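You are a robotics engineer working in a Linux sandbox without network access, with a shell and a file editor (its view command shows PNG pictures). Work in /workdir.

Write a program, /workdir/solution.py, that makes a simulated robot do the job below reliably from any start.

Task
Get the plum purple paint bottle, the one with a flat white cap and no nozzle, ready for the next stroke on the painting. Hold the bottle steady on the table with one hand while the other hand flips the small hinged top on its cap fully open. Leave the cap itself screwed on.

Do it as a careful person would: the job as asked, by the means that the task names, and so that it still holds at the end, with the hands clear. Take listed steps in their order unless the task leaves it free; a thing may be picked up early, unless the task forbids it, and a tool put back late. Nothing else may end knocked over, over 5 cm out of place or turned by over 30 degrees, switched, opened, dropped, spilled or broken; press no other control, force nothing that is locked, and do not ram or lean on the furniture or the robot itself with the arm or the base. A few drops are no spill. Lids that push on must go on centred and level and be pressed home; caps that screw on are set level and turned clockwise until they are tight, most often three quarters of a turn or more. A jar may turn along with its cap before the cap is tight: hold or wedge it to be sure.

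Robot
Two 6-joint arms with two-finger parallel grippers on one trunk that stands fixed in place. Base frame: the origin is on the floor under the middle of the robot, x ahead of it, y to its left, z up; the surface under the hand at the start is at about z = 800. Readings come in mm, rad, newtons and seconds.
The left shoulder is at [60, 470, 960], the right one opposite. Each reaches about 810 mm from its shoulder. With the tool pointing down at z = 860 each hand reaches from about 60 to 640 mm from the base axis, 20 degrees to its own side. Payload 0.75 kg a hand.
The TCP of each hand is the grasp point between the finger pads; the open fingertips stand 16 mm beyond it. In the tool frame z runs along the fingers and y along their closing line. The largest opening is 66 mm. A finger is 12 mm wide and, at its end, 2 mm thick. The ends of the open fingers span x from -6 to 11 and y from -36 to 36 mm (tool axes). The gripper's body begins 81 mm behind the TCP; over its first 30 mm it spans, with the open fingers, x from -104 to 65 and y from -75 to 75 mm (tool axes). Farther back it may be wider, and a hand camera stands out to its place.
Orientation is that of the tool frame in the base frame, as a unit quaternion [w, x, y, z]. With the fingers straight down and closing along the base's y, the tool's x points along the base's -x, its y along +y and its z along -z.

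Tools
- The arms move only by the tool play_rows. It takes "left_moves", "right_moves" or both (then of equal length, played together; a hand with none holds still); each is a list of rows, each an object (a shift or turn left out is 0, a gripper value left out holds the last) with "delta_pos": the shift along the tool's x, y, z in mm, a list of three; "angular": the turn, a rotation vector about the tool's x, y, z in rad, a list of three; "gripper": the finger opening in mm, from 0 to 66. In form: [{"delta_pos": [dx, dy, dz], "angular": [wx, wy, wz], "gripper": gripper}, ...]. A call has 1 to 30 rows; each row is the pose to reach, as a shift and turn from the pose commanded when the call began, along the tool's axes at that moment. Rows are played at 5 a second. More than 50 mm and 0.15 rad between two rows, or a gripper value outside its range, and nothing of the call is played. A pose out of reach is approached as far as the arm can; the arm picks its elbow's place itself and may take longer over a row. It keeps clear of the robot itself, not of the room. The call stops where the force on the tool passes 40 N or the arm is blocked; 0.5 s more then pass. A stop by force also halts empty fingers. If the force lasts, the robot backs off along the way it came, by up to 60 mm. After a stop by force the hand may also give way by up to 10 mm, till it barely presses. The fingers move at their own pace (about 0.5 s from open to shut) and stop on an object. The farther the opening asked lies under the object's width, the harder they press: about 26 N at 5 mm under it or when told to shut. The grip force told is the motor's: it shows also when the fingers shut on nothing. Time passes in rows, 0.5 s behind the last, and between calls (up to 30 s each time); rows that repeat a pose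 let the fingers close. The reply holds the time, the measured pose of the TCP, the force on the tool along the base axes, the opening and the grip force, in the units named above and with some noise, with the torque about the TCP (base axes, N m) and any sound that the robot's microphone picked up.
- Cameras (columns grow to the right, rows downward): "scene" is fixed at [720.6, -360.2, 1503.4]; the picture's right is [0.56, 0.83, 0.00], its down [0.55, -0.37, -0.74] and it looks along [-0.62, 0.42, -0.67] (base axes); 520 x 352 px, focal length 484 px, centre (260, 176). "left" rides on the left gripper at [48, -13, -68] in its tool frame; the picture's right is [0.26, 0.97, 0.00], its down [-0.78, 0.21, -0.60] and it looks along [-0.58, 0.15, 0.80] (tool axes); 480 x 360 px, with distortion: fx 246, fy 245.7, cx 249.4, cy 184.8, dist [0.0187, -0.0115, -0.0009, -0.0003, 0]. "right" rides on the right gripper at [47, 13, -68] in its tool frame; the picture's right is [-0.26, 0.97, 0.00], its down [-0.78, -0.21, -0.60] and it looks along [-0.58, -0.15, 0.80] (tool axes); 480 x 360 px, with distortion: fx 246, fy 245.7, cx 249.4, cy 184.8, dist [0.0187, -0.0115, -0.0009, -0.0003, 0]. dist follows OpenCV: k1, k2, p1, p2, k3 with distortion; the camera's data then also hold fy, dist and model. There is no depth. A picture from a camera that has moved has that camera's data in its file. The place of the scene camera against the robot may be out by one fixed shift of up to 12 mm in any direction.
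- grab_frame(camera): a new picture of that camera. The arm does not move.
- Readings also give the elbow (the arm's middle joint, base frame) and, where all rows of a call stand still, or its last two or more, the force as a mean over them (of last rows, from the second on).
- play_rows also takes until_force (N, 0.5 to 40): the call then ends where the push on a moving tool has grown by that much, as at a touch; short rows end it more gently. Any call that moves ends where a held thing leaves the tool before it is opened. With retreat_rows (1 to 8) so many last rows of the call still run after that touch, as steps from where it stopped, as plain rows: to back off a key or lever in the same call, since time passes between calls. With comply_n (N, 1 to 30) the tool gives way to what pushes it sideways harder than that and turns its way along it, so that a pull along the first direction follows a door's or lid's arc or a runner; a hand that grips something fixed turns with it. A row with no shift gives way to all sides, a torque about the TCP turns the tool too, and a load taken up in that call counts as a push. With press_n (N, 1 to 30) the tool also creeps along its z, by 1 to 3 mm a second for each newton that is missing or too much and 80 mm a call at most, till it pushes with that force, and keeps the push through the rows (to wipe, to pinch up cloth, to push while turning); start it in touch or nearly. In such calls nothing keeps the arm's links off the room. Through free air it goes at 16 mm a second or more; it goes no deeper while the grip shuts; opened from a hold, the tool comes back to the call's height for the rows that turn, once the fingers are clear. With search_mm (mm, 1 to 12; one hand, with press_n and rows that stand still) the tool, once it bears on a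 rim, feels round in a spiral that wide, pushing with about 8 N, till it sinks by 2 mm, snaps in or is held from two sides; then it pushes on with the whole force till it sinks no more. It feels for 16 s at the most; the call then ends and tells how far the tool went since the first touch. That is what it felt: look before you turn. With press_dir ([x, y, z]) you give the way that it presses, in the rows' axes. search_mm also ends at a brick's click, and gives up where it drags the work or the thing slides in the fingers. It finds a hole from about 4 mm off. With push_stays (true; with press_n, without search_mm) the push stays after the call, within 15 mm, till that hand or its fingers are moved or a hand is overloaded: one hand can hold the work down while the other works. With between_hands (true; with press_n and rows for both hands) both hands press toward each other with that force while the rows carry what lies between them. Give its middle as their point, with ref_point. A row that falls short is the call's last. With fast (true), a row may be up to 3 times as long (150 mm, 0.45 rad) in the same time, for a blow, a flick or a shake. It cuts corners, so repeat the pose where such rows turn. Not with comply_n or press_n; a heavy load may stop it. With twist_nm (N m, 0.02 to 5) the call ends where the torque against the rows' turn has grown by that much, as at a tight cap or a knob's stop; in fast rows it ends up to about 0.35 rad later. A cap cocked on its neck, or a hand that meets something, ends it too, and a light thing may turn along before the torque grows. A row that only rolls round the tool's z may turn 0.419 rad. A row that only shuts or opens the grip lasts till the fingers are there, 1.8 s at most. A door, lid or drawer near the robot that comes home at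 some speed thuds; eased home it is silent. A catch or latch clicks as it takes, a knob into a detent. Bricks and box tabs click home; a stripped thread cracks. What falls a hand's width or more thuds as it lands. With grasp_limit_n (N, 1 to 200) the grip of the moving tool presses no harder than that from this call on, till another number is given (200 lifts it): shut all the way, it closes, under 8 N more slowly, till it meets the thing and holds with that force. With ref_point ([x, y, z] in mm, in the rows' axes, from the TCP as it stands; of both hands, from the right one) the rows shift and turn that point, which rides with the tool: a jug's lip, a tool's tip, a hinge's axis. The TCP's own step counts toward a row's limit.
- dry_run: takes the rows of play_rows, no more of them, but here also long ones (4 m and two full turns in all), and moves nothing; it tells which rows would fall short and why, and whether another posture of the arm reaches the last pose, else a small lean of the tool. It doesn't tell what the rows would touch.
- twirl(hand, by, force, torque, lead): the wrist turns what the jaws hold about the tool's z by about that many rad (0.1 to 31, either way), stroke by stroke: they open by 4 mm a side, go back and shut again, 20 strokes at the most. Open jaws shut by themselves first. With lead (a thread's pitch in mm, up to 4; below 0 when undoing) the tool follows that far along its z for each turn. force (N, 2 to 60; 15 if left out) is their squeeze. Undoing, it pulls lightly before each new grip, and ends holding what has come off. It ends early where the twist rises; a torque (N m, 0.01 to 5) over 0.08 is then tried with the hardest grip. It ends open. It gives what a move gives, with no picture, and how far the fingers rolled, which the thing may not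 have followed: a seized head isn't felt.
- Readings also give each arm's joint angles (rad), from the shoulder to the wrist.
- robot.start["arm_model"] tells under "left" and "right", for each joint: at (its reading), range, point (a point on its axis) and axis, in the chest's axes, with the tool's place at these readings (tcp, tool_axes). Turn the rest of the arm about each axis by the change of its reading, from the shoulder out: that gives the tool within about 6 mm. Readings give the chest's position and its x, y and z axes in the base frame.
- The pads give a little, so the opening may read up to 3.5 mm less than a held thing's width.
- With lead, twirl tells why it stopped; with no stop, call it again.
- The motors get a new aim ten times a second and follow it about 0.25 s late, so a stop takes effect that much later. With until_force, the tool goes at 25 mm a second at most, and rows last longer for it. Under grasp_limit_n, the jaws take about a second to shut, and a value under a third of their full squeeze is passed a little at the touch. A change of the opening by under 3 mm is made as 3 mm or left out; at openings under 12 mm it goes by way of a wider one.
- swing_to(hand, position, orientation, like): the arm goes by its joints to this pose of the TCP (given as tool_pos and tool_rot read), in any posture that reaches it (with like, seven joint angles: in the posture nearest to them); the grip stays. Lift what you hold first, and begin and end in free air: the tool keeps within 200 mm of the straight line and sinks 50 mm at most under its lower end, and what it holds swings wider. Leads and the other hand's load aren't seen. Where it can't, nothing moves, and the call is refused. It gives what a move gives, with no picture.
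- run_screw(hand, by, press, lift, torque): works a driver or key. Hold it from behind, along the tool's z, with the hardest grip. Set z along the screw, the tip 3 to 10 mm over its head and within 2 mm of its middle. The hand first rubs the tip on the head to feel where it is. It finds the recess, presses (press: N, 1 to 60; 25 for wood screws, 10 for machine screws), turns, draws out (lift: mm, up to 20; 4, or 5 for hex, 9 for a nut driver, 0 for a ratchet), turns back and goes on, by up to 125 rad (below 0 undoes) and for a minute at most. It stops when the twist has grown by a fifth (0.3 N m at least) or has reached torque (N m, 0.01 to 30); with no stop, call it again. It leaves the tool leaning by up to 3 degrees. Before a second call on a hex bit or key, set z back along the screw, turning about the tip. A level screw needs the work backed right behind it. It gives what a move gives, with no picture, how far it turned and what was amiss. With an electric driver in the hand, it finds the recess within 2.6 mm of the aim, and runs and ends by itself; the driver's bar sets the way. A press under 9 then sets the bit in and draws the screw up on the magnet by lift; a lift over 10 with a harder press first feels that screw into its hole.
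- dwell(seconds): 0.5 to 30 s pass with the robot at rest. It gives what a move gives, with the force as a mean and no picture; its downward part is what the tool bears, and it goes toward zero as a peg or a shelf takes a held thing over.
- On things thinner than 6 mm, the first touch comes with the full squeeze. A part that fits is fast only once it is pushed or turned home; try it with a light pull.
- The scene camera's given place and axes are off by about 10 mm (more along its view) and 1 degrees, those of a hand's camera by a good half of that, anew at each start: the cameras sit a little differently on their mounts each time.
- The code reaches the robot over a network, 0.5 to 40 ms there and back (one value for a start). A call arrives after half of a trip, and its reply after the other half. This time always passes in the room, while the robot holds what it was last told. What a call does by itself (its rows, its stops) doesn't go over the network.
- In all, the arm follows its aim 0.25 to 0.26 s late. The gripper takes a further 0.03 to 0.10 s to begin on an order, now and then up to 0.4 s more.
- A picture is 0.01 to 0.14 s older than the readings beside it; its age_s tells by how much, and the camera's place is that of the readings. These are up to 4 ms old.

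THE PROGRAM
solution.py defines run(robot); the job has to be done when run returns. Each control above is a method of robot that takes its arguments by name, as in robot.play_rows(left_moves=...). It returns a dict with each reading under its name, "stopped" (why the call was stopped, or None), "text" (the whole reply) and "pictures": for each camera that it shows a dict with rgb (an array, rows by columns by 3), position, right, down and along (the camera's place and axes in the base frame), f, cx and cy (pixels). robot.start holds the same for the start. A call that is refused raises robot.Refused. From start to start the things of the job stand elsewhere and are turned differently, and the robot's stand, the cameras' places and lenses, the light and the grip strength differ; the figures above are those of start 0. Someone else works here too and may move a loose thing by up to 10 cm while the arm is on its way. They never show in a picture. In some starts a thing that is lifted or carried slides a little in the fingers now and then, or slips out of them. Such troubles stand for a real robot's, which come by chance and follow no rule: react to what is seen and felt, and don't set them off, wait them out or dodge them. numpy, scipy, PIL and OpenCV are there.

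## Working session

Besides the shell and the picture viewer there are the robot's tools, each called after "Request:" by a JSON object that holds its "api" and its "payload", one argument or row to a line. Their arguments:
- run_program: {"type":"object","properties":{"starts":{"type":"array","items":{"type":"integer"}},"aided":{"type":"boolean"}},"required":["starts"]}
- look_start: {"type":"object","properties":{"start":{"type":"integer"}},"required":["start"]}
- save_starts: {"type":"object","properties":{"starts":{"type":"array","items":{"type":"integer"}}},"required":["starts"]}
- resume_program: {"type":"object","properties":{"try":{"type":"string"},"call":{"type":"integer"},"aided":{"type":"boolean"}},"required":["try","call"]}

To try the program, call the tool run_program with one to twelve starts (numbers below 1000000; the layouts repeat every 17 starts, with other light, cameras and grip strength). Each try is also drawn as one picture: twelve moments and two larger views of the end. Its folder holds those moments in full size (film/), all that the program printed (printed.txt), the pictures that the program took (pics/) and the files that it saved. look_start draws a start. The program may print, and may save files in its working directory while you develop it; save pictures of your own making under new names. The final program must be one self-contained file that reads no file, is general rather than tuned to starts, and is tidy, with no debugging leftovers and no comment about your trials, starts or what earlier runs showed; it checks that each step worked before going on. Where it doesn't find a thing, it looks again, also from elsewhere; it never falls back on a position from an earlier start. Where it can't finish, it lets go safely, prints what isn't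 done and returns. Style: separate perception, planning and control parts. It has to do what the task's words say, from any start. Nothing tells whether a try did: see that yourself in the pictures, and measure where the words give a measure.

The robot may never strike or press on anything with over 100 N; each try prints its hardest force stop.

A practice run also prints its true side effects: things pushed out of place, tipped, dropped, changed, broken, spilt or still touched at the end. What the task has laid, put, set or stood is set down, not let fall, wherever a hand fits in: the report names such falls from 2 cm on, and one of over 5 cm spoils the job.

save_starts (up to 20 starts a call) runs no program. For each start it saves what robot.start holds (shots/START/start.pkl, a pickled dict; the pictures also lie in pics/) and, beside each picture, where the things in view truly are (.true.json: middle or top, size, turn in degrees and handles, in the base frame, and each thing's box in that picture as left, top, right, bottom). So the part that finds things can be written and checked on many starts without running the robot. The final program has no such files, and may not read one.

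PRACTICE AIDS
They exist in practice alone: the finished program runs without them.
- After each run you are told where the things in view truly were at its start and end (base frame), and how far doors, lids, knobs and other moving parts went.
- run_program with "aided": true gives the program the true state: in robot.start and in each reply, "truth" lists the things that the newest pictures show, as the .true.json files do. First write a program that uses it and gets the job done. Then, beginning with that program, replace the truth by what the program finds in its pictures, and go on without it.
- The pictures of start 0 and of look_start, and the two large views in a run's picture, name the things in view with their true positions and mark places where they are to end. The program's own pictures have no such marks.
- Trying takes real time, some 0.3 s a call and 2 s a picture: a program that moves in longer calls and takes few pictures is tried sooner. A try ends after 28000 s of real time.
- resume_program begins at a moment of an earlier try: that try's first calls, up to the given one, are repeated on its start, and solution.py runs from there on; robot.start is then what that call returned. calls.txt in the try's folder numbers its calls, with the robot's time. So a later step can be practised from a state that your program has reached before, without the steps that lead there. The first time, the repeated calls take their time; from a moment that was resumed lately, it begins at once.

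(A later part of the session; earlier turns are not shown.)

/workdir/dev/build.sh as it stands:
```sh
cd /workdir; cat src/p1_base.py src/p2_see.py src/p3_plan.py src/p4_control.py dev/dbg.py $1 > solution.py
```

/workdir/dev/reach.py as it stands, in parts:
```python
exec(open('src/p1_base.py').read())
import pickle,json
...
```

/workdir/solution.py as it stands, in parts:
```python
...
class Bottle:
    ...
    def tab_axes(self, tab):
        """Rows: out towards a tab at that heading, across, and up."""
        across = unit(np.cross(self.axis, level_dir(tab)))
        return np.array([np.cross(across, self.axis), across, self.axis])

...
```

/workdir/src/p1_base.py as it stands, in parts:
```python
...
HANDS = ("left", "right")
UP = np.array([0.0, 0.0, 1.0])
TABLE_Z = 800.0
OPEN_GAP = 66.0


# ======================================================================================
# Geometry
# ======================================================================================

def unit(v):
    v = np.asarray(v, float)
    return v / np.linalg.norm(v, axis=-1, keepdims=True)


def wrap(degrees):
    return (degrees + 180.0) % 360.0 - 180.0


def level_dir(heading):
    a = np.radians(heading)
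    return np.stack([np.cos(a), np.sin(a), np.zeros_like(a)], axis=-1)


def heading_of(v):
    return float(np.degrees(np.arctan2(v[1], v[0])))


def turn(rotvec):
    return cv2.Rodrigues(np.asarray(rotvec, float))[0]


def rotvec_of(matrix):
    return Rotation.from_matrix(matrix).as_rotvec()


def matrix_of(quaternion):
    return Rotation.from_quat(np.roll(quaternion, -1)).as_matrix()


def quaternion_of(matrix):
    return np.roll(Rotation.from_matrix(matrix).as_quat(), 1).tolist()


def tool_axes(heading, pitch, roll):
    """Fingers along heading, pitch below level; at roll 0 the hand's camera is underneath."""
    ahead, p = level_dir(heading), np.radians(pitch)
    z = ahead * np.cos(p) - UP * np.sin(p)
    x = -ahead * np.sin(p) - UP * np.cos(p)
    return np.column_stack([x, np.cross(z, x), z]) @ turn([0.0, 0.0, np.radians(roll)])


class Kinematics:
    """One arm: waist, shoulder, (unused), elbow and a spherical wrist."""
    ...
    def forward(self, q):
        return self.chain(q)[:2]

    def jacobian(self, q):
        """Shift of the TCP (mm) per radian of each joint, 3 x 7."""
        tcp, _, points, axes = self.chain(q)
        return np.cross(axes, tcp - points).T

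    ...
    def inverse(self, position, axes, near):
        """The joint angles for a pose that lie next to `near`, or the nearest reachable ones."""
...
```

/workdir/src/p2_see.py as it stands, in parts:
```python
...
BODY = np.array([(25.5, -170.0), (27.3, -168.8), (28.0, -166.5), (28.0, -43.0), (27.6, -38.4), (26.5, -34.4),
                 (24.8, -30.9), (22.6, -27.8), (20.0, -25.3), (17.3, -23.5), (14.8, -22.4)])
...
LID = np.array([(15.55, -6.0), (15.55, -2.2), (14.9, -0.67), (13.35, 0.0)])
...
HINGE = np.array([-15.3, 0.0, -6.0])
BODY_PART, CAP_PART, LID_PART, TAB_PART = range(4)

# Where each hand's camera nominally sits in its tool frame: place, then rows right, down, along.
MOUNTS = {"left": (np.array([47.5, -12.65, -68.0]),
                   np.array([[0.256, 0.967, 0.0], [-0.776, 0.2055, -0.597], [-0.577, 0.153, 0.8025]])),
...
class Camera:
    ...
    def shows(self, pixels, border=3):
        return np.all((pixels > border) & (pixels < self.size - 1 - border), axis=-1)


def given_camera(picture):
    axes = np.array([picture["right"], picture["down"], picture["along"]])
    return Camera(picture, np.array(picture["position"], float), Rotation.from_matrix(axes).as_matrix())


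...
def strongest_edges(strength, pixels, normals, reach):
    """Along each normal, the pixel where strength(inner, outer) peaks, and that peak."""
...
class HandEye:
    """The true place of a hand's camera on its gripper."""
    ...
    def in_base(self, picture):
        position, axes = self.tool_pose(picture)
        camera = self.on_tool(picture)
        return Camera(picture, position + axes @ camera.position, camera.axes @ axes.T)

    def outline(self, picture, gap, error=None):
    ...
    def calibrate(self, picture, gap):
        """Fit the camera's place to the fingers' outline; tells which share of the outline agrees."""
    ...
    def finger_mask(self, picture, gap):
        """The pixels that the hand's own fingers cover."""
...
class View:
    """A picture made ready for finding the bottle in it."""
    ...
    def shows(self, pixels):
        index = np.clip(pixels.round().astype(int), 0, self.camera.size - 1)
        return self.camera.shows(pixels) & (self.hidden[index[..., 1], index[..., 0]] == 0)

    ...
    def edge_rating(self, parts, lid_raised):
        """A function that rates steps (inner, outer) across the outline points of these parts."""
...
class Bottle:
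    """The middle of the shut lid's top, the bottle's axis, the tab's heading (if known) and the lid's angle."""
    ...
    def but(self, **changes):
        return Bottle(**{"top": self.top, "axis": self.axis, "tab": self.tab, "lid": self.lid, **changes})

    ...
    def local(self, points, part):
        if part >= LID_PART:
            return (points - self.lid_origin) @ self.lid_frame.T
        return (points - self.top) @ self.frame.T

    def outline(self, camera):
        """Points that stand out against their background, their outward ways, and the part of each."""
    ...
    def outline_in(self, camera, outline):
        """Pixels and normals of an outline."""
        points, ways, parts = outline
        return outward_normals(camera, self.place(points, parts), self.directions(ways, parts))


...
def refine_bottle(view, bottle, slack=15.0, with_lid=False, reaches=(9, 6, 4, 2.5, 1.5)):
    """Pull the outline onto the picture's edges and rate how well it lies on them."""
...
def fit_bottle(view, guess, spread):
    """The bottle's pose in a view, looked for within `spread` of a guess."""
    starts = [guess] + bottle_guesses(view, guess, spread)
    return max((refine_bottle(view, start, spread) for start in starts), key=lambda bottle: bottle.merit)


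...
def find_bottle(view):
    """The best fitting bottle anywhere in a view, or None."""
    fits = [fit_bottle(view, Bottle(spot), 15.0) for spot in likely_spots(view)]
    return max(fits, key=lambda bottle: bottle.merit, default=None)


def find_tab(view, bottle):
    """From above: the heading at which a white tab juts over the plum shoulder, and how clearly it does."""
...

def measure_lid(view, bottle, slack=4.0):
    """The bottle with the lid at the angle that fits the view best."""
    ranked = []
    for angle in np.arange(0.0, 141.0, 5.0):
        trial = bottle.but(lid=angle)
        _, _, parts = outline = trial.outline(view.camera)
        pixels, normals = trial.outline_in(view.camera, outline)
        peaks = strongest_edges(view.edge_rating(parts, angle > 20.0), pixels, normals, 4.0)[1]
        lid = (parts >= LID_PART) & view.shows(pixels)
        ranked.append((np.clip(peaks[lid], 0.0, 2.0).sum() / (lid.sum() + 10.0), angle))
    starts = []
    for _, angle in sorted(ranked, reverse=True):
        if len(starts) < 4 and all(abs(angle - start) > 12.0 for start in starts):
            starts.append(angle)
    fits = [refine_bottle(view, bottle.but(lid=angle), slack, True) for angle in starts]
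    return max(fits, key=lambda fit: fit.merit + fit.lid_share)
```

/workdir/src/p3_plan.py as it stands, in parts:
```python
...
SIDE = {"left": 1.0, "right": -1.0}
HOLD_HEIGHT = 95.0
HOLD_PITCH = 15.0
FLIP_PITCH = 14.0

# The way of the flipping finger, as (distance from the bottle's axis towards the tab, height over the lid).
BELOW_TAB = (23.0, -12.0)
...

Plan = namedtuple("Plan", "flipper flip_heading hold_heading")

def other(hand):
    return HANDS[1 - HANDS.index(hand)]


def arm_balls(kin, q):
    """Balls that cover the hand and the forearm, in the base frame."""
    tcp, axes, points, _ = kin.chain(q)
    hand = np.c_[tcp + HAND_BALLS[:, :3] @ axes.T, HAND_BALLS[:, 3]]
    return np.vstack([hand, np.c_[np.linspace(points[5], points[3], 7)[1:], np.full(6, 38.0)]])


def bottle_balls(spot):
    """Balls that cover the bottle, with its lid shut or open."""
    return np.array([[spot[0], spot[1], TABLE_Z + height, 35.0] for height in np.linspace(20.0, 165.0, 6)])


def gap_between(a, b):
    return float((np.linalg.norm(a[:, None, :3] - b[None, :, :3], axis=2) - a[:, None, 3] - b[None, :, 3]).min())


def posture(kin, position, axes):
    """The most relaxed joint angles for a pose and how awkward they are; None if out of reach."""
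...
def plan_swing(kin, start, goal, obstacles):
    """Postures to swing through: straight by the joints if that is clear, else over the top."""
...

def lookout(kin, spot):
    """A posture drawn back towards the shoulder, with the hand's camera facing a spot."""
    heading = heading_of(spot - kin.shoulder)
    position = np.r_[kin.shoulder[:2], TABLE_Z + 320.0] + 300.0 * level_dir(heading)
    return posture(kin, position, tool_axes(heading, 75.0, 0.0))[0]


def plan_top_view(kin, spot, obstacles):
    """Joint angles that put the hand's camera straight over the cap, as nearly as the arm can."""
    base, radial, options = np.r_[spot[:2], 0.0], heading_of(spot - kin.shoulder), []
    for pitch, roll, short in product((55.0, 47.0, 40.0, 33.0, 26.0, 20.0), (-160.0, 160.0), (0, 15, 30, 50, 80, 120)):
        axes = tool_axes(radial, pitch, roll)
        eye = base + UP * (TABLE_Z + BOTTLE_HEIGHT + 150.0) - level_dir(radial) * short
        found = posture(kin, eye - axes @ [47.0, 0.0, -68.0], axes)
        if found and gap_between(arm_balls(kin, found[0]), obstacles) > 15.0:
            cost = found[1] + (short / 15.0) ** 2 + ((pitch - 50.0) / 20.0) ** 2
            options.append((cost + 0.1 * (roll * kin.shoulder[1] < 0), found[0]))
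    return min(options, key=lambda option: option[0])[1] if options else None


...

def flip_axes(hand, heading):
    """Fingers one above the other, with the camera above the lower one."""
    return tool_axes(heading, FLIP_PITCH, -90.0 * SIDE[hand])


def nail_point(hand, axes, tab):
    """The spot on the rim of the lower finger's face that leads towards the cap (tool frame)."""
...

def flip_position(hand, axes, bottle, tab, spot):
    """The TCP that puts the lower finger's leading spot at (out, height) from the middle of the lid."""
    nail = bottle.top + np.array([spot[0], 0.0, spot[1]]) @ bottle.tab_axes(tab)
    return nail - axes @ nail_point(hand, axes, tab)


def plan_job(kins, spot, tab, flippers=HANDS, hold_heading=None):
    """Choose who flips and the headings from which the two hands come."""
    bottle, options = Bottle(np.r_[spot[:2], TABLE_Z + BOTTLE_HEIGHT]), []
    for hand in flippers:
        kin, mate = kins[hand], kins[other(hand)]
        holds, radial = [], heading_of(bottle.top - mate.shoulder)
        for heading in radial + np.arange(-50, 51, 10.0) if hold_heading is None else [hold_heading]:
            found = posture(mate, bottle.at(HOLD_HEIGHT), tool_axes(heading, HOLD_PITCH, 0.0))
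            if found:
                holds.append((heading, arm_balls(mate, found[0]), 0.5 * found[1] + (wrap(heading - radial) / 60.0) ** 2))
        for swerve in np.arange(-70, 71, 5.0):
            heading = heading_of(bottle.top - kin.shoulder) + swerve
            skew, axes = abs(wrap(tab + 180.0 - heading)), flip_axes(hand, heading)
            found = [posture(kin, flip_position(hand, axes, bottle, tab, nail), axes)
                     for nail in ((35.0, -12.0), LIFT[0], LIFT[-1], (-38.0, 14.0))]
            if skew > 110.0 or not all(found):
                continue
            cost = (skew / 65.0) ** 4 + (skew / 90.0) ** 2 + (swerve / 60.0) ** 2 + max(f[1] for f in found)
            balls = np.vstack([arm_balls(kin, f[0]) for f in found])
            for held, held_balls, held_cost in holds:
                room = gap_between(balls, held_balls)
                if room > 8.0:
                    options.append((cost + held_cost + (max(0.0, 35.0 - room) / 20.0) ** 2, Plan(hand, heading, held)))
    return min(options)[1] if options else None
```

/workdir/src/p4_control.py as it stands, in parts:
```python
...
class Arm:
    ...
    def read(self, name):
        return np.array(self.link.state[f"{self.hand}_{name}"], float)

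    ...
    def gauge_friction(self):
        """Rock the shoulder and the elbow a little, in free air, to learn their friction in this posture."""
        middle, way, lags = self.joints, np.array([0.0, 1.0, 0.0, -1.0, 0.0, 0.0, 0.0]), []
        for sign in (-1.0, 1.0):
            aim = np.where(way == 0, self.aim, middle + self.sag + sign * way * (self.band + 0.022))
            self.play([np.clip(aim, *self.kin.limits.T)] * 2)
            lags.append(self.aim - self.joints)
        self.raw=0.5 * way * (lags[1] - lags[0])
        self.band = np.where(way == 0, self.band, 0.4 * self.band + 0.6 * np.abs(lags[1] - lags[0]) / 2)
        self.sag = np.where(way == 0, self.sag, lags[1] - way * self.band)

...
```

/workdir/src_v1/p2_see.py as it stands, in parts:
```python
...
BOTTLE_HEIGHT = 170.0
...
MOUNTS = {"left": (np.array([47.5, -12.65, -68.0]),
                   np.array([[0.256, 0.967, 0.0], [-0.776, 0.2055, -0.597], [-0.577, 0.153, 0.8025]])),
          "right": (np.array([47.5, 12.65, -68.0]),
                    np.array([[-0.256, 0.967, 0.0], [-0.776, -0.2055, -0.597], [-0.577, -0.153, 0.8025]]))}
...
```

```bash
cd /workdir && python - <<'E'
import re
s=open('src/p3_plan.py').read()
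a=s.index('def plan_top_view');b=s.index('def flip_axes')
s=s[:a]+'''def plan_top_view(hand, kin, spot, obstacles, height=150.0):
    """Joint angles that put the hand's camera straight over the cap, as nearly as the arm can, or None."""
    radial, options = heading_of(spot - kin.shoulder), []
    for pitch, short in product((55.0, 47.0, 40.0, 33.0, 26.0, 20.0), (0, 15, 30, 50, 80, 120)):
        axes = tool_axes(radial, pitch, -165.0 * SIDE[hand])
        eye = np.r_[spot[:2], TABLE_Z + BOTTLE_HEIGHT + height] - level_dir(radial) * short
        found = posture(kin, eye - axes @ MOUNTS[hand][0], axes)
        if found and gap_between(arm_balls(kin, found[0]), obstacles) > 15.0:
            options.append((found[1] + (short / 15.0) ** 2 + ((pitch - 50.0) / 20.0) ** 2, found[0]))
    return min(options, key=lambda option: option[0])[1] if options else None


'''+s[b:]
s=s.replace('''def flip_position(hand, axes, bottle, tab, spot):
    """The TCP that puts the lower finger's leading spot at (out, height) from the middle of the lid."""
    nail = bottle.top + np.array([spot[0], 0.0, spot[1]]) @ bottle.tab_axes(tab)
    return nail - axes @ nail_point(hand, axes, tab)
''','''def flip_position(hand, axes, bottle, spot):
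    """The TCP that puts the lower finger's leading spot at (out, height) from the middle of the lid."""
    return bottle.top + np.array([spot[0], 0.0, spot[1]]) @ bottle.frame - axes @ nail_point(hand, axes, bottle.tab)
''')
s=s.replace("Bottle(np.r_[spot[:2], TABLE_Z + BOTTLE_HEIGHT]), []","Bottle(np.r_[spot[:2], TABLE_Z + BOTTLE_HEIGHT], tab=tab), []")
s=s.replace("flip_position(hand, axes, bottle, tab, nail)","flip_position(hand, axes, bottle, nail)")
open('src/p3_plan.py','w').write(s)
s=open('src/p4_control.py').read()
s=s.replace("        self.raw=0.5 * way * (lags[1] - lags[0])\n","")
open('src/p4_control.py','w').write(s)
E
cat > dev/map.py <<'E'
exec(open('/workdir/dev/load.py').read())
from multiprocessing import Pool
st=pickle.load(open('shots/0/start.pkl','rb'))
kins={h:Kinematics(st['arm_model'][h],np.array(st['chest position']),st['chest axes']) for h in HANDS}
far=np.array([[0,0,-999.,1]])
def f(j):
    x,y=j;c=np.array([x,y,970.]);out=''
    for tab in range(-180,180,20):
        p=plan_job(kins,c,tab)
        out+='.' if p is None else (p.flipper[0].upper() if abs(wrap(tab+180-p.flip_heading))>80 else p.flipper[0])
    tv=''
    for h in HANDS:
        q=plan_top_view(h,kins[h],c,far)
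        if q is None: tv+=' none'
        else:
            p,R=kins[h].forward(q);e=p+R@MOUNTS[h][0];tv+=' %4.0f'%np.linalg.norm((e-c)[:2])
    return '%4d %4d %s %s'%(x,y,out,tv)
print('\n'.join(Pool(2).map(f,[(x,y) for x in (230,300,400,500,580,660) for y in (-220,-150,-80,0,80)])))
E
time python dev/map.py; for s in 0 1 2 3 4 5 6 7; do python -c "
import pickle;st=pickle.load(open('shots/$s/start.pkl','rb'));print(st['chest position'],st['chest axes'])"; done; ls shots
```

```text
 230 -220 rrrrrrrrrrllllllll    15    0
 230 -150 rrrrrrrrrlllllllll     0    0
 230  -80 rrrrrrrrrlllllllll     0    0
 230    0 rrrrrrrrrlllllllll     0    0
 230   80 lrrrrrrrrrllllllll     0    0
 300 -220 rrrrrrrrrrllllllll    15    0
 300 -150 rrrrrrrrrlllllllll     0    0
 300  -80 rrrrrrrrrlllllllll     0    0
 300    0 rrrrrrrrrlllllllll     0    0
 300   80 lrrrrrrrrrllllllll     0    0
 400 -220 rrrrrr.rrrLll...rr    50    0
 400 -150 rrrrrrrrrrllllllll    15    0
 400  -80 rrrrrrrrrrllllllll     0    0
 400    0 rrrrrrrrrlllllllll     0    0
 400   80 lrrrrrrrrlllllllll     0    0
 500 -220 ..................   120    0
 500 -150 rrrrrr.rrrLlll...r    50    0
 500  -80 rrrrrrrrrrllllllll     0    0
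 500    0 rrrrrrrrrLllllllll     0    0
 500   80 lrrrrrrrrlllllllll     0    0
 580 -220 ..................  none    0
 580 -150 ..................   120    0
 580  -80 rrrrrrrrrRLlllllrr    50    0
 580    0 rrrrrrrrRLLlllllll     0    0
 580   80 ll.rrrrrRLllllllll     0   50
 660 -220 ..................  none    0
 660 -150 ..................  none    0
 660  -80 ..................   120   15
 660    0 ll..r.........l..r    50   50
 660   80 ..................    15  120
[-0.0, -0.1, 960.2] [[1.0, 0.0, 0.0], [0.0, 1.0, 0.0], [0.0, 0.0, 1.0]]
[0.1, -0.1, 959.9] [[1.0, 0.0, 0.0], [0.0, 1.0, 0.0], [0.0, 0.0, 1.0]]
[0.1, 0.0, 960.0] [[1.0, 0.0, 0.0], [0.0, 1.0, 0.0], [0.0, 0.0, 1.0]]
[-0.0, -0.0, 960.0] [[1.0, 0.0, 0.0], [0.0, 1.0, 0.0], [0.0, 0.0, 1.0]]
[0.1, -0.1, 960.1] [[1.0, -0.0002, 0.0], [0.0002, 1.0, 0.0], [0.0, 0.0, 1.0]]
[0.1, -0.1, 960.0] [[1.0, 0.0, 0.0], [0.0, 1.0, 0.0], [0.0, 0.0, 1.0]]
[0.1, 0.2, 960.0] [[1.0, -0.0002, 0.0], [0.0002, 1.0, 0.0], [0.0, 0.0, 1.0]]
[0.1, 0.0, 960.0] [[1.0, -0.0002, 0.0], [0.0002, 1.0, 0.0], [0.0, 0.0, 1.0]]
0
1
10
11
12
13
14
15
16
2
3
4
5
6
7
8
9
real	0m15.783s
user	0m30.599s
sys	0m0.127s
```

```bash
cd /workdir && grep -n "def finger_mask" -A 28 src/p2_see.py; cat dev/v4.py
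```

```text
167:    def finger_mask(self, picture, gap):
168-        """The pixels that the hand's own fingers cover."""
169-        camera, mask = self.on_tool(picture), np.zeros(picture["rgb"].shape[:2], np.uint8)
170-        for side in (-1.0, 1.0):
171-            corners = [(x + slope * back, side * (gap / 2 + y + flare * back), 16.0 - back) for back in (0, 20, 40, 52)
172-                       for x, slope, y, flare in ((6.5, 0.33, 0, 0.094), (-3.1, -0.352, 0, 0.094), (6.5, 0.206, 2.35, 0.421))]
173-            cv2.fillConvexPoly(mask, cv2.convexHull(camera.project(np.array(corners)).round().astype(np.int32)), 1)
174-        return cv2.dilate(mask, np.ones((7, 7), np.uint8))
175-
176-
177-# ---- the bottle ----------------------------------------------------------------------
178-
179-class View:
180-    """A picture made ready for finding the bottle in it."""
181-
182-    def __init__(self, camera, hidden=None):
183-        self.camera = camera
184-        rgb = camera.picture["rgb"].astype(np.float32)
185-        self.hidden = np.zeros(rgb.shape[:2], np.uint8) if hidden is None else hidden
186-        red, green, blue = self.colour = np.sqrt(gaussian_filter(rgb, (0.7, 0.7, 0)) + 6.0).transpose(2, 0, 1)
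187-        logs = 2 * np.log(self.colour)
188-        self.tint = gaussian_filter(0.5 * (logs[0] + logs[2]) - logs[1], 0.6)
189-        self.light = (red + green + blue) / 3
190-        self.white = 1.6 * self.colour.min(axis=0) - 0.6 * self.colour.max(axis=0)
191-
192-    def shows(self, pixels):
193-        index = np.clip(pixels.round().astype(int), 0, self.camera.size - 1)
194-        return self.camera.shows(pixels) & (self.hidden[index[..., 1], index[..., 0]] == 0)
195-
exec(open('/workdir/dev/load.py').read())
V=pickle.load(open('dev/views.pkl','rb'));L=[];bad=[]
E=[e for e in V if e['i'] in(3,4,5)]
for s in range(17):
    st=pickle.load(open(f'shots/{s}/start.pkl','rb'));T=json.load(open(f'shots/{s}/pics/000_scene.true.json'))['things']
    c=np.array([t for t in T if t['name']=='plum bottle cap'][0]['centre'])
    E.append(dict(run=f'start{s}',i=0,cam='scene',pic=st['pictures']['scene'],true=c))
out={}
for e in E:
    v=view_of(e);t=time.time();sp=likely_spots(v);b=find_bottle(v);t=time.time()-t
    tag=e['run'].split('start')[1]+'#%d'%e['i']
    if b is None: out.setdefault(e['cam'],[]).append(tag+' none');continue
    d=b.top-e['true']-[0,0,14]
    out.setdefault(e['cam'],[]).append('%s n%d spot%.0f fit%.0f,%.0f %.2f/%.2f'%(tag,len(sp),np.linalg.norm((sp[0]-e['true'])[:2]),np.linalg.norm(d[:2]),d[2],b.cap_share,b.body_share))
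    if e['cam']=='scene': L.append(draw(v,b,size=190,half=50,label=tag))
for k,o in out.items(): print(k,' | '.join(o))
sheet(L,10)
```

```bash
cd /workdir && python - <<'E'
s=open('src/p1_base.py').read()
s=s.replace('''OPEN_GAP = 66.0

''','''OPEN_GAP = 66.0


class Setback(Exception):
    """A step has not worked out."""

''',1)
open('src/p1_base.py','w').write(s)

s=open('src/p2_see.py').read()
a=s.index('def measure_lid')
s=s[:a]+'''def fit_lid(view, bottle, slack):
    """From the side: the bottle with its lid at the angle that fits best, which is hardly less than it was."""
    ranked, lowest = [], max(0.0, bottle.lid - 20.0)
    for angle in np.arange(lowest, 141.0, 5.0):
        trial = bottle.but(lid=angle)
        _, _, parts = outline = trial.outline(view.camera)
        pixels, normals = trial.outline_in(view.camera, outline)
        peaks = strongest_edges(view.edge_rating(parts, angle > 20.0), pixels, normals, 4.0)[1]
        lid = (parts >= LID_PART) & view.shows(pixels)
        ranked.append((np.clip(peaks[lid], 0.0, 2.0).sum() / (lid.sum() + 10.0), angle))
    starts = []
    for _, angle in sorted(ranked, reverse=True):
        if len(starts) < 4 and all(abs(angle - start) > 12.0 for start in starts):
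            starts.append(angle)
    fits = [refine_bottle(view, bottle.but(lid=angle), slack, True) for angle in starts]
    return max(fits, key=lambda fit: (fit.lid > lowest - 8.0, fit.merit + fit.lid_share))


class Sight:
    """Takes pictures and tells what they show of the bottle; each answer is None where they don't."""

    def __init__(self, link):
        self.link, self.eyes = link, {hand: HandEye(hand) for hand in HANDS}
        for hand, eye in self.eyes.items():
            eye.calibrate(link.state["pictures"][hand], link.state[f"{hand}_finger_gap"])

    def view(self, camera):
        picture = self.link.picture(camera)
        if camera not in self.eyes:
            return View(given_camera(picture))
        eye, gap = self.eyes[camera], self.link.state[f"{camera}_finger_gap"]
        if not eye.matches:
            eye.calibrate(picture, gap)
        return View(eye.in_base(picture), eye.finger_mask(picture, gap))

    def search(self):
        """The top of the bottle, where most cameras agree on it."""
        fits = [find_bottle(self.view(camera)) for camera in ("scene",) + HANDS]
        fits = [fit for fit in fits if fit and fit.merit > 0.45]
        groups = [[fit for fit in fits if np.linalg.norm(fit.top - seed.top) < 80.0] for seed in fits]
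        if not groups:
            return None
        best = max(groups, key=lambda group: sum(fit.merit ** 2 for fit in group))
        return np.r_[np.median([fit.top[:2] for fit in best], axis=0), TABLE_Z + BOTTLE_HEIGHT]

    def track(self, hand, guess, spread):
        """The bottle near a guess, as a hand's camera sees it; close up, the body alone will do."""
        bottle = fit_bottle(self.view(hand), guess, spread)
        seen = bottle.merit > 0.42 or bottle.body_share > 0.55
        return bottle if seen and np.linalg.norm(bottle.top - guess.top) < 1.5 * spread + 5.0 else None

    def from_above(self, hand, guess, spread):
        """The bottle, with the tab's heading only if that is plain to see, and the way onto its axis."""
        view = self.view(hand)
        bottle = fit_bottle(view, guess.but(tab=guess.tab if guess.lid > LID_SHUT else None), spread)
        if bottle.merit < 0.5:
            return None, None
        eye = bottle.local(view.camera.position, CAP_PART)
        if bottle.tab is None and np.hypot(eye[0], eye[1]) < 0.15 * eye[2]:
            heading, clearness = find_tab(view, bottle)
            bottle = bottle.but(tab=heading if clearness > 0.15 else None)
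        return bottle, bottle.top + bottle.axis * eye[2] - view.camera.position

    def lid(self, hand, guess, slack=4.0):
        """The bottle with its lid's angle, as a hand's camera sees it from the side."""
        bottle = fit_lid(self.view(hand), guess, slack)
        return bottle if bottle.lid_share > 0.42 else None
'''
s=s.replace('''BODY_PART, CAP_PART, LID_PART, TAB_PART = range(4)
''','''BODY_PART, CAP_PART, LID_PART, TAB_PART = range(4)
# Lid angles: below the first it counts as shut, from the second on a finger fits under it, the third is its stop.
LID_SHUT, LID_AJAR, LID_OPEN = 15.0, 32.0, 130.0
''')
open('src/p2_see.py','w').write(s)

s=open('src/p3_plan.py').read()
a=s.index('# The way of the flipping finger');b=s.index('Plan = namedtuple')
s=s[:a]+'''# The way of the holding hand, as (height over the table, distance back from the bottle's axis).
HOLD_READY = (220.0, 170.0)
HOLD_FAR = (HOLD_HEIGHT, 130.0)

# The way of the flipping finger, as (distance from the bottle's axis towards the tab, height over the shut
# lid, distance back along the fingers).
FLIP_READY = (23.0, 45.0, 50.0)
FLIP_FAR = (23.0, 0.0, 50.0)
FLIP_NEAR = (23.0, -12.0, 14.0)
BELOW_TAB = (23.0, -12.0, 0.0)
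AGAINST_CAP = (12.0, -12.0, 0.0)
LIFT = [(12.0, -3.0, 0.0), (10.0, 5.0, 0.0), (7.0, 12.0, 0.0), (4.0, 16.0, 0.0)]
HARDER_LIFT = [(5.0, 23.0, 0.0), (4.0, 30.0, 0.0), (4.0, 37.0, 0.0)]
BEFORE_GAP = (17.0, 8.0, 0.0)
SWEEP = [(-17.0, 12.0, 0.0), (-24.0, 12.0, 0.0)]
TO_STOP = [(out, 12.0, 0.0) for out in np.arange(-27.0, -43.0, -3.0)]
BACK_OFF = [(-5.0, 18.0, 0.0), (10.0, 20.0, 25.0)]
FLIP_AWAY = (23.0, 10.0, 45.0)

'''+s[b:]
a=s.index('def lookout');b=s.index('def plan_top_view')
s=s[:a]+'''def lookout(kin, spot, reach=300.0):
    """A posture drawn back towards the shoulder, with the hand's camera facing a spot."""
    heading = heading_of(spot - kin.shoulder)
    position = np.r_[kin.shoulder[:2], TABLE_Z + 320.0] + reach * level_dir(heading)
    return posture(kin, position, tool_axes(heading, 75.0, 0.0))[0]


'''+s[b:]
a=s.index('def flip_axes')
s=s[:a]+'''def hold_pose(heading, bottle, spot):
    """Fingers on either side of the bottle, square to its axis as it is seen, with the camera underneath."""
    along = tool_axes(heading, HOLD_PITCH, 0.0)[:, 2]
    across = unit(np.cross(bottle.axis, along))
    return bottle.at(spot[0]) - level_dir(heading) * spot[1], np.column_stack([np.cross(across, along), across, along])


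def nail_point(hand, heading, tab):
    """The spot on the rim of the lower finger's face that leads towards the cap (tool frame)."""
    towards = tool_axes(heading, FLIP_PITCH, -90.0 * SIDE[hand]).T @ -level_dir(tab)
    skew = np.degrees(np.arctan2(towards[0], towards[2]))
    x = np.interp(skew, [-85, -65, -25, 0, 25, 65, 85], [-5.2, -3.4, -3.1, 1.7, 6.5, 6.8, 8.2])
    z = np.interp(abs(skew), [55, 65, 85], [16.0, 15.0, 10.0])
    return np.array([x, SIDE[hand] * OPEN_GAP / 2, z])


def flip_pose(hand, heading, bottle, spot):
    """Fingers one above the other, with the lower one's leading spot at a spot of its way."""
    axes = tool_axes(heading, FLIP_PITCH, -90.0 * SIDE[hand])
    nail = bottle.top + np.array([spot[0], 0.0, spot[1]]) @ bottle.frame - level_dir(heading) * spot[2]
    return nail - axes @ nail_point(hand, heading, bottle.tab), axes


def way_under_lid(angle):
    """Into the gap between the cap and the raised lid, at half its height."""
    rim = HINGE[2] + (LID[0, 0] - HINGE[0]) * np.sin(np.radians(min(angle, 90.0)))
    height = float(np.clip(0.5 * rim + 1.5, 5.0, 12.0))
    return [(BEFORE_GAP[0], height, 0.0), (-3.0, height, 0.0)]


def plan_job(kins, bottle, settled=None):
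    """Choose who flips and the headings from which the hands come; a `settled` plan keeps its hold."""
    bottle, options = Bottle(np.r_[bottle.top[:2], TABLE_Z + BOTTLE_HEIGHT], tab=bottle.tab), []
    for hand in [settled.flipper] if settled else HANDS:
        kin, mate = kins[hand], kins[other(hand)]
        holds, radial = [], heading_of(bottle.top - mate.shoulder)
        for heading in [settled.hold_heading] if settled else radial + np.arange(-50, 51, 10.0):
            way = [(HOLD_HEIGHT, 0.0)] + ([] if settled else [HOLD_FAR, HOLD_READY])
            found = [posture(mate, *hold_pose(heading, bottle, spot)) for spot in way]
            if all(found):
                cost = 0.5 * found[0][1] + (wrap(heading - radial) / 60.0) ** 2
                holds.append((heading, arm_balls(mate, found[0][0]), cost))
        for swerve in np.arange(-70, 71, 5.0):
            heading = heading_of(bottle.top - kin.shoulder) + swerve
            skew = abs(wrap(bottle.tab + 180.0 - heading))
            way = ((35.0, -12.0, 0.0), AGAINST_CAP, LIFT[-1], TO_STOP[-2], FLIP_READY)
            found = [posture(kin, *flip_pose(hand, heading, bottle, spot)) for spot in way]
            if skew > 110.0 or not all(found):
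                continue
            cost = (skew / 65.0) ** 4 + (skew / 90.0) ** 2 + (swerve / 60.0) ** 2 + max(f[1] for f in found[:-1])
            balls = np.vstack([arm_balls(kin, f[0]) for f in found])
            for held, held_balls, held_cost in holds:
                room = gap_between(balls, held_balls)
                if room > 8.0:
                    options.append((cost + held_cost + (max(0.0, 35.0 - room) / 20.0) ** 2, Plan(hand, heading, held)))
    return min(options)[1] if options else None
'''
open('src/p3_plan.py','w').write(s)
E
cat > src/p4_control.py <<'E'


# ======================================================================================
# Control
# ======================================================================================

class Link:
    """The robot and its latest readings."""

    def __init__(self, robot):
        self.robot = robot
        self.state = robot.start

    def call(self, name, **arguments):
        try:
            reply = getattr(self.robot, name)(**arguments)
        except self.robot.Refused as refusal:
            raise Setback(f"{name} was refused: {refusal}") from refusal
        if "left_tool_pos" in reply:
            self.state = reply
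        return reply

    def picture(self, camera):
        return self.call("grab_frame", camera=camera)["pictures"][camera]


class Arm:
    """Moves one arm. A joint rests anywhere within `band` of its aim less `sag`, so each aim is led by that."""

    STILL = np.array([0.7, 0.7, 1.0, 0.9, 4.0, 2.0, 6.0]) / 1000
    SAG = np.array([0.0, -20.0, 0.0, -6.0, 0.0, 0.0, 0.0]) / 1000
    BAND = np.array([2.5, 18.0, 0.0, 7.0, 3.0, 4.0, 3.0]) / 1000

    def __init__(self, link, hand):
        start = link.robot.start
        self.link, self.hand = link, hand
        self.kin = Kinematics(start["arm_model"][hand], np.array(start["chest position"]), start["chest axes"])
        self.sag, self.band, self.aim = self.SAG, self.BAND, self.joints

    def read(self, name):
        return np.array(self.link.state[f"{self.hand}_{name}"], float)

    @property
    def joints(self):
        return self.kin.inverse(*self.pose, self.read("joint angles"))

    @property
    def pose(self):
        return self.read("tool_pos"), matrix_of(self.read("tool_rot"))

    @property
    def gap(self):
        return float(self.read("finger_gap"))

    @property
    def balls(self):
        return arm_balls(self.kin, self.joints)

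    def command(self, name, aim, **arguments):
        stopped = self.link.call(name, **arguments)["stopped"]
        self.aim = self.joints if stopped else aim
        if stopped:
            raise Setback(f"the {self.hand} arm was stopped: {stopped}")

    def swing(self, joints):
        """Go by the joints through free air."""
        self.sag = self.SAG
        aim = np.clip(joints + self.sag + self.band * np.clip((joints - self.joints) / 0.05, -1, 1), *self.kin.limits.T)
        position, axes = self.kin.forward(aim)
        self.command("swing_to", aim, hand=self.hand, position=position.tolist(), orientation=quaternion_of(axes),
                     like=aim.tolist())

    def play(self, aims, gap=None, **options):
        """Play a list of joint aims."""
        aims = self.spaced(aims)
        for first in range(0, len(aims), 30):
            origin, axes = self.kin.forward(self.aim)
            batch, rows = aims[first:first + 30], []
            for position, tool in map(self.kin.forward, batch):
                rows.append({"delta_pos": (axes.T @ (position - origin)).tolist(),
                             "angular": rotvec_of(axes.T @ tool).tolist()})
                if gap is not None:
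                    rows[-1]["gripper"] = float(gap)
            self.command("play_rows", batch[-1], **{f"{self.hand}_moves": rows}, **options)

    def spaced(self, aims):
        """Put in rows wherever a step would be too long for the robot."""
        rows, last = [], self.aim
        for aim in aims:
            (p0, r0), (p1, r1) = self.kin.forward(last), self.kin.forward(aim)
            count = int(max(np.linalg.norm(p1 - p0) / 45.0, np.linalg.norm(rotvec_of(r0.T @ r1)) / 0.13)) + 1
            rows += [last + (aim - last) * k / count for k in range(1, count + 1)]
            last = aim
        return rows

    def gauge_friction(self):
        """Rock the shoulder and the elbow a little, in free air, to learn their friction in this posture."""
        middle, way, lags = self.joints, np.array([0.0, 1.0, 0.0, -1.0, 0.0, 0.0, 0.0]), []
        for sign in (-1.0, 1.0):
            aim = np.where(way == 0, self.aim, middle + self.sag + sign * way * (self.band + 0.022))
            self.play([np.clip(aim, *self.kin.limits.T)] * 2)
            lags.append(self.aim - self.joints)
        self.band = np.where(way == 0, self.band, 0.4 * self.band + 0.6 * np.abs(lags[1] - lags[0]) / 2)
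        self.sag = np.where(way == 0, self.sag, lags[1] - way * self.band)

    def follow(self, poses, step=25.0, free=True):
        """Take the tool along straight lines through poses; in free air the sag is learned on."""
        start, tool = self.pose
        begin = at = self.joints
        aim, aims, way = self.aim.copy(), [], np.zeros(7)
        for position, axes in poses:
            swivel = rotvec_of(tool.T @ axes)
            count = int(max(np.linalg.norm(position - start) / step, np.linalg.norm(swivel) / 0.07)) + 1
            for share in np.arange(1, count + 1) / count:
                q = self.kin.inverse(start + share * (position - start), tool @ turn(share * swivel), at)
                moving = np.abs(q - at) > self.STILL
                way = np.where(moving, np.sign(q - at), way)
                aim = np.where(moving, q + self.sag + way * self.band, aim)
                at = np.where(moving, q, at)
                aims.append(np.clip(aim, *self.kin.limits.T))
            start, tool = position, axes
        self.play(aims)
        if free:
            self.learn_sag(begin, way)

    def learn_sag(self, begin, way):
        """A joint that moved rests at an edge of its band; one that stuck was not led far enough."""
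        now = self.joints
        lag, moved = self.aim - now, np.abs(now - begin) > self.STILL + 0.001
        edge = np.where(way == 0, np.sign(now - begin), way)
        inside = np.clip(self.sag, lag - self.band, lag + self.band) + 0.2 * way * self.band
        self.sag = np.where(moved, self.sag + 0.8 * (lag - edge * self.band - self.sag), inside)

    def settle(self, pose, within, tries=3, step=25.0):
        """Move to a pose and correct what is left over, till it is within so much along each tool axis."""
        for _ in range(tries):
            self.follow([pose], step)
            if np.all(np.abs((self.pose[0] - pose[0]) @ pose[1]) < within):
                break

    def shift(self, offsets, step=25.0):
        """Go through offsets from where the tool is, without turning it."""
        position, axes = self.pose
        self.follow([(position + offset, axes) for offset in offsets], step)

    def bear_down(self):
        """Without moving, set the joints so that their friction resists being lifted."""
        q = self.joints
        sinks = np.clip(-self.kin.jacobian(q)[2] / 150.0, -1.0, 1.0)
        self.play([q + self.sag + 0.7 * sinks * self.band] * 2)

    def grip(self, gap, rows, **options):
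        self.play([self.aim] * rows, gap, **options)


class Holder:
    """The hand that steadies the bottle; `bottle` is where its own camera puts it."""

    FORCE = 20.0

    def __init__(self, arm, sight, heading, bottle):
        self.arm, self.sight, self.heading = arm, sight, heading
        self.bottle = bottle.but(top=np.r_[bottle.top[:2], TABLE_Z + BOTTLE_HEIGHT], axis=UP)

    def pose(self, spot):
        return hold_pose(self.heading, self.bottle, spot)

    def look(self, spread):
        seen = self.sight.track(self.arm.hand, self.bottle, spread)
        if seen is None:
            raise Setback("the holding hand did not find the bottle where it had stood")
        return seen

    def come_near(self):
        """Go down in front of the bottle and line up with it."""
        self.arm.settle(self.pose(HOLD_FAR), 4.0, 2)
        self.arm.gauge_friction()
        self.bottle = self.look(35.0)
        self.arm.settle(hold_pose(self.heading, self.bottle.but(axis=UP, top=self.bottle.at(HOLD_HEIGHT)
                                                                + UP * (BOTTLE_HEIGHT - HOLD_HEIGHT)), (HOLD_HEIGHT, 65.0)), 4.0, 2)
        self.bottle = self.look(15.0)

    def take_hold(self):
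        """Put the open fingers round the bottle, centre them on it and shut them."""
        for back in (30.0, 0.0, 0.0, 0.0):
            self.arm.settle(self.pose((HOLD_HEIGHT, back)), (5.0, 1.0, 3.0), step=12.0)
            waist = self.look(6.0).at(HOLD_HEIGHT)
            self.bottle = self.bottle.but(top=self.bottle.top + (waist - self.bottle.at(HOLD_HEIGHT)) * [1, 1, 0])
            position, axes = self.arm.pose
            _, aside, ahead = np.abs((waist - position) @ axes)
            if back == 0.0 and aside < 1.0:
                break
        if aside > 3.0 or ahead > 10.0:
            raise Setback("the holding hand could not be centred on the bottle")
        self.arm.grip(0.0, 6, grasp_limit_n=self.FORCE)
        self.arm.bear_down()
        self.check()

    def check(self):
        if not -7.0 < self.arm.gap - 2 * BODY[:, 0].max() < 2.0:
            raise Setback("the bottle is not between the holding fingers")

    def leave(self):
        """Open the fingers and draw them straight back, then up."""
        if self.arm.gap < OPEN_GAP - 1.0:
            self.arm.grip(OPEN_GAP, 4)
        back = -level_dir(self.heading)
        done = (self.arm.pose[0] - self.bottle.top) @ back
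        if done < 60.0:
            self.arm.shift([back * (70.0 - done)], 12.0)
        position = self.arm.pose[0]
        done = (position - self.bottle.top) @ back
        self.arm.shift([back * (HOLD_FAR[1] - done), back * (160.0 - done) + UP * (TABLE_Z + 225.0 - position[2])])


class Flipper:
    """The hand that works the lid with its lower finger; `bottle` is where its own camera puts it."""

    def __init__(self, arm, sight, heading, bottle):
        self.arm, self.sight, self.heading, self.bottle = arm, sight, heading, bottle

    def pose(self, spot):
        return flip_pose(self.arm.hand, self.heading, self.bottle, spot)

    def push(self, spots, free=False):
        self.arm.follow([self.pose(spot) for spot in spots], 4.0, free)

    @property
    def nail(self):
        """Where the finger's leading spot has got to, in the cap's frame."""
        position, axes = self.arm.pose
        return self.bottle.local(position + axes @ nail_point(self.arm.hand, self.heading, self.bottle.tab), CAP_PART)

    def look(self, spread):
        seen = self.sight.track(self.arm.hand, self.bottle, spread)
        if seen is None:
            raise Setback("the flipping hand did not find the cap where it had stood")
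        self.bottle = seen

    def look_at_lid(self):
        """Take over the lid's angle and the bottle's place from a picture; tells whether it showed them."""
        seen = self.sight.lid(self.arm.hand, self.bottle)
        if seen:
            self.bottle = seen.but(tab=self.bottle.tab, lid=max(seen.lid, 0.0))
        return seen is not None

    def measure_lid(self):
        """The lid's angle, seen from here or else from farther back."""
        for spot in (FLIP_AWAY, FLIP_FAR):
            if self.look_at_lid():
                return self.bottle.lid
            self.arm.follow([self.pose(spot)], 10.0)
        if not self.look_at_lid():
            raise Setback("the lid could not be made out")
        return self.bottle.lid

    def come_near(self):
        self.arm.settle(self.pose(FLIP_FAR), 5.0, 1)
        self.arm.gauge_friction()
        self.look(35.0)

    def lift_tab(self):
        """Lay the fingertip against the cap under the tab and raise it until the lid snaps free."""
        for spot in (FLIP_NEAR, BELOW_TAB):
            self.arm.settle(self.pose(spot), (2.0, 2.5, 2.0))
            self.look(8.0)
        self.push([AGAINST_CAP])
        self.push(LIFT)
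        for spot in HARDER_LIFT:
            if self.nail[2] > 4.0:
                break
            self.push([spot])
        self.arm.follow([self.pose(BEFORE_GAP)], 6.0, free=False)

    def swing_lid(self):
        """Reach in under the raised lid and push it over to its stop."""
        before, under = way_under_lid(self.bottle.lid)
        self.arm.settle(self.pose(before), 2.5)
        self.push([under], free=True)
        self.push(SWEEP, free=True)
        for spot in TO_STOP:
            seen, nail = self.sight.lid(self.arm.hand, self.bottle), self.nail - HINGE
            reached = np.degrees(np.arctan2(nail[2] - 2.3, nail[0]))
            if reached > LID_OPEN + 8.0:
                break
            self.push([spot])
            if seen and seen.lid > LID_OPEN - 6.0:
                break
        self.arm.follow([self.pose(spot) for spot in BACK_OFF], 10.0, free=False)

    def leave(self):
        """Draw the finger out from the lid, away from the cap and up."""
        out, _, height = self.nail
        spots = [(max(out, FLIP_AWAY[0]), height, back) for back in (15.0, FLIP_AWAY[2])]
        self.arm.follow([self.pose(spot) for spot in spots + [(FLIP_AWAY[0], 65.0, FLIP_AWAY[2])]], 15.0)
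E
cat > src/p5_job.py <<'E'


# ======================================================================================
# The job
# ======================================================================================

class Job:
    """The steps in their order; `bottle` is the latest that is known, `near` lists the hands close to it."""

    def __init__(self, robot):
        self.link = Link(robot)
        self.arms = {hand: Arm(self.link, hand) for hand in HANDS}
        self.kins = {hand: arm.kin for hand, arm in self.arms.items()}
        self.sight = Sight(self.link)
        self.bottle, self.near = None, []

    def swing(self, hand, goal):
        """Take a hand to a posture, clear of the bottle and of the other arm."""
        arm, obstacles = self.arms[hand], self.arms[other(hand)].balls
        if self.bottle:
            obstacles = np.vstack([obstacles, bottle_balls(self.bottle.top)])
        for joints in plan_swing(arm.kin, arm.joints, goal, obstacles):
            arm.swing(joints)

    def swing_to_pose(self, hand, pose):
        found = posture(self.kins[hand], *pose)
        if found is None:
            raise Setback(f"the {hand} hand cannot reach the bottle")
        self.swing(hand, found[0])

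    def draw_back(self, spot=WORK_MIDDLE, reach=300.0):
        """Take both hands back towards their shoulders, the lower one first."""
        for hand in sorted(HANDS, key=lambda hand: self.arms[hand].pose[0][2]):
            goal = lookout(self.kins[hand], spot, reach)
            if np.abs(goal - self.arms[hand].joints).max() > 0.08:
                self.swing(hand, goal)

    def locate(self):
        """Find the bottle on the table; a lid that is already raised keeps its known state."""
        for aside, reach in ((0.0, 300.0), (0.0, 380.0), (150.0, 260.0), (-150.0, 260.0)):
            self.draw_back(WORK_MIDDLE + [0.0, aside, 0.0], reach)
            top = self.sight.search()
            if top is not None:
                raised = self.bottle and self.bottle.lid > LID_SHUT
                self.bottle = self.bottle.but(top=top, axis=UP) if raised else Bottle(top)
                return
        raise Setback("the plum bottle was not found")

    def look_down(self, hand, centring):
        """The bottle as a hand sees it from above, after so many moves onto its axis at the most."""
        arm = self.arms[hand]
        goal = plan_top_view(hand, arm.kin, self.bottle.top, self.arms[other(hand)].balls)
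        if goal is None:
            return None
        if np.abs(goal - arm.joints).max() > 0.25:
            self.swing(hand, goal)
        seen, offset = self.sight.from_above(hand, self.bottle, 60.0)
        for _ in range(centring):
            if seen is None or seen.tab is not None or not posture(arm.kin, arm.pose[0] + offset, arm.pose[1]):
                break
            arm.shift([offset])
            seen, offset = self.sight.from_above(hand, seen, 15.0)
        return seen

    def survey(self):
        """Look down on the cap to see which way its tab points."""
        for hand in sorted(HANDS, key=lambda hand: np.linalg.norm(self.bottle.top - self.kins[hand].shoulder)):
            seen = self.look_down(hand, 3)
            if seen is None:
                raise Setback("the bottle was not where it had been seen")
            self.bottle = seen
            if seen.tab is not None:
                return
            self.draw_back()
        raise Setback("the tab of the hinged top could not be made out")

    def watch(self, hand):
        """Make sure from above that the bottle has not been moved or turned."""
        seen = self.look_down(hand, 1)
        if seen is None:
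            return
        turned = 0.0 if seen.tab is None else wrap(seen.tab - self.bottle.tab)
        if np.linalg.norm((seen.top - self.bottle.top)[:2]) > 35.0 or abs(turned) > 25.0:
            self.bottle = seen
            raise Setback("the bottle has been moved")
        self.bottle = seen.but(tab=self.bottle.tab + turned)

    def hold(self, plan):
        hand = other(plan.flipper)
        holder = Holder(self.arms[hand], self.sight, plan.hold_heading, self.bottle)
        self.swing_to_pose(hand, holder.pose(HOLD_READY))
        self.watch(plan.flipper)
        self.near.append(holder)
        holder.come_near()
        holder.take_hold()
        return holder

    def flip(self, plan, holder):
        self.watch(plan.flipper)
        plan = plan_job(self.kins, self.bottle, plan) or plan
        flipper = Flipper(self.arms[plan.flipper], self.sight, plan.flip_heading, self.bottle)
        self.swing_to_pose(plan.flipper, flipper.pose(FLIP_READY))
        self.near.append(flipper)
        flipper.come_near()
        for _ in range(5):
            holder.check()
            if flipper.bottle.lid < LID_AJAR:
                flipper.lift_tab()
            else:
                flipper.swing_lid()
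            self.bottle = self.bottle.but(lid=flipper.measure_lid())
            if self.bottle.lid > LID_OPEN - 8.0:
                return
        raise Setback(f"the hinged top only got to {self.bottle.lid:.0f} degrees")

    def attempt(self):
        self.locate()
        self.survey()
        plan = plan_job(self.kins, self.bottle)
        if plan is None:
            raise Setback("the two hands cannot both get at the bottle")
        self.flip(plan, self.hold(plan))

    def clear_away(self):
        """Take the flipping hand away, then the holding one, and draw both back."""
        for step in [worker.leave for worker in reversed(self.near)] + [self.draw_back]:
            for _ in range(3):
                try:
                    step()
                    break
                except Setback as setback:
                    print(f"While clearing away, {setback}.")
        self.near = []


def run(robot):
    job = Job(robot)
    for _ in range(ATTEMPTS):
        try:
            job.attempt()
            print(f"Done: the hinged top stands open at about {job.bottle.lid:.0f} degrees.")
            return
        except Setback as setback:
            print(f"Setback: {setback}.")
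        finally:
            job.clear_away()
    print("Not done: the hinged top of the plum bottle is not fully open.")
E
python - <<'E'
s=open('/workdir/src/p1_base.py').read()
s=s.replace('''OPEN_GAP = 66.0
''','''WORK_MIDDLE = np.array([450.0, 0.0, TABLE_Z])
OPEN_GAP = 66.0
ATTEMPTS = 4
''',1)
open('/workdir/src/p1_base.py','w').write(s)
s=open('/workdir/src/p4_control.py').read()
a=s.index("        self.arm.settle(hold_pose(self.heading, self.bottle.but(axis=UP");b=s.index("        self.bottle = self.look(15.0)")
s=s[:a]+"        self.arm.settle(self.pose((HOLD_HEIGHT, 65.0)), 4.0, 2)\n"+s[b:]
open('/workdir/src/p4_control.py','w').write(s)
E
cat > dev/dbg.py <<'E'


import pickle, time
np.set_printoptions(precision=1,suppress=True,linewidth=220)
LOG=[];NOTES=[]
def fmt(x):
    if isinstance(x,Bottle): return 'B(%s ax%s tab %s lid %.0f c%.2f b%.2f l%.2f)'%(x.top,np.degrees(x.axis[:2]),None if x.tab is None else round(x.tab),x.lid,x.cap_share,x.body_share,x.lid_share)
    if isinstance(x,(float,np.floating)): return '%.2f'%x
    if isinstance(x,(tuple,list)): return '('+' '.join(map(fmt,x))+')'
    return str(x)
def note(*a): NOTES.append(f'{len(LOG)} '+' '.join(map(fmt,a)))
def truth(r,name):
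    t=[t for t in r.get('truth',[]) if t['name']==name]
    return t[0] if t else None
_call=Link.call
def _logged(self,name,**a):
    try: r=_call(self,name,**a)
    except Setback as e: note('REFUSED',e);raise
    LOG.append((name,a,r))
    if r.get('stopped'): note('STOPPED',r['stopped'])
    if name=='grab_frame' and r.get('truth'):
        lid=truth(r,'plum flip top');b=truth(r,'plum paint bottle');c=truth(r,'plum bottle cap')
        note('   TRUE lid',lid and lid['now'],b and (b['centre'],b['yaw']-90,b['tilt']),c and (c['centre'],c['yaw']-90))
    return r
Link.call=_logged
def spy(owner,name,show=lambda a,r:(r,)):
    f=getattr(owner,name) if owner else globals()[name]
    def g(*a,**k):
        t=time.process_time();r=f(*a,**k);note(name,*show(a,r),'%.1fs'%(time.process_time()-t));return r
    setattr(owner,name,g) if owner else globals().__setitem__(name,g)
def enter(owner,name):
    f=getattr(owner,name)
    def g(*a,**k):
        note('==',owner.__name__,name,'t',a[0].link.state['clock'] if hasattr(a[0],'link') else '');return f(*a,**k)
    setattr(owner,name,g)
def arm_rep(A,target=None):
    r=A.link.state;h=A.hand
    return (h[0],A.pose[0],'err',None if target is None else A.pose[0]-target,'F',r[h+'_ft_force'],'gap',r[h+'_finger_gap'],r[h+'_grip_force'],'lag',((A.aim-A.joints)*1000).round().astype(int))
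for n in ('fit_bottle','find_tab','fit_lid','plan_job'): spy(None,n)
spy(HandEye,'calibrate',lambda a,r:(r,a[0].error[:3]))
spy(Sight,'search');spy(Sight,'from_above')
spy(Arm,'swing',lambda a,r:arm_rep(a[0],a[0].kin.forward(a[1])[0]))
spy(Arm,'follow',lambda a,r:arm_rep(a[0],a[1][-1][0]))
spy(Arm,'grip',lambda a,r:arm_rep(a[0]))
spy(Arm,'gauge_friction',lambda a,r:(a[0].band[[1,3]]*1000,a[0].sag[[1,3]]*1000))
spy(Flipper,'push',lambda a,r:(a[1][-1],'nail',a[0].nail))
for n in ('locate','survey','watch','hold','flip','clear_away'): enter(Job,n)
for n in ('come_near','take_hold','leave'): enter(Holder,n)
for n in ('come_near','lift_tab','swing_lid','measure_lid','leave'): enter(Flipper,n)
_run=run
def run(robot):
    try: _run(robot)
    finally:
        pickle.dump((robot.start,LOG),open('log.pkl','wb')); open('notes.txt','w').write('\n'.join(NOTES)+'\n')
E
cat > dev/build.sh <<'E'
cd /workdir; cat src/p1_base.py src/p2_see.py src/p3_plan.py src/p4_control.py src/p5_job.py $1 > solution.py; python -c "import solution"; rm -rf __pycache__
E
sh dev/build.sh dev/dbg.py; sed -i 's/plan_job(kins,c,tab)/plan_job(kins,Bottle(c,tab=tab))/' dev/map.py; python dev/map.py
```

```text
 230 -220 rrrrrrrrrrllllllll    15    0
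 230 -150 rrrrrrrrrlllllllll     0    0
 230  -80 rrrrrrrrrlllllllll     0    0
 230    0 rrrrrrrrrlllllllll     0    0
 230   80 lrrrrrrrrrllllllll     0    0
 300 -220 rrrrrrrrrrllllllll    15    0
 300 -150 rrrrrrrrrlllllllll     0    0
 300  -80 rrrrrrrrrlllllllll     0    0
 300    0 rrrrrrrrrlllllllll     0    0
 300   80 lrrrrrrrrrllllllll     0    0
 400 -220 rrrrr..rrrLll...rr    50    0
 400 -150 rrrrrrrrrrllllllll    15    0
 400  -80 rrrrrrrrrrllllllll     0    0
 400    0 rrrrrrrrrlllllllll     0    0
 400   80 lrrrrrrrrlllllllll     0    0
 500 -220 ..................   120    0
 500 -150 rrrrrr.rrrLlll...r    50    0
 500  -80 rrrrrrrrrrllllllll     0    0
 500    0 lrrrrrrrrLllllllll     0    0
 500   80 lrrrrrrrrlllllllll     0    0
 580 -220 ..................  none    0
 580 -150 ..................   120    0
 580  -80 rrrrrrrrrRLllll.rr    50    0
 580    0 rrrrrrrrRLLlllllll     0    0
 580   80 ll..rrrrRLllllllll     0   50
 660 -220 ..................  none    0
 660 -150 ..................  none    0
 660  -80 ..................   120   15
 660    0 ll............l..r    50   50
 660   80 ..................    15  120
```

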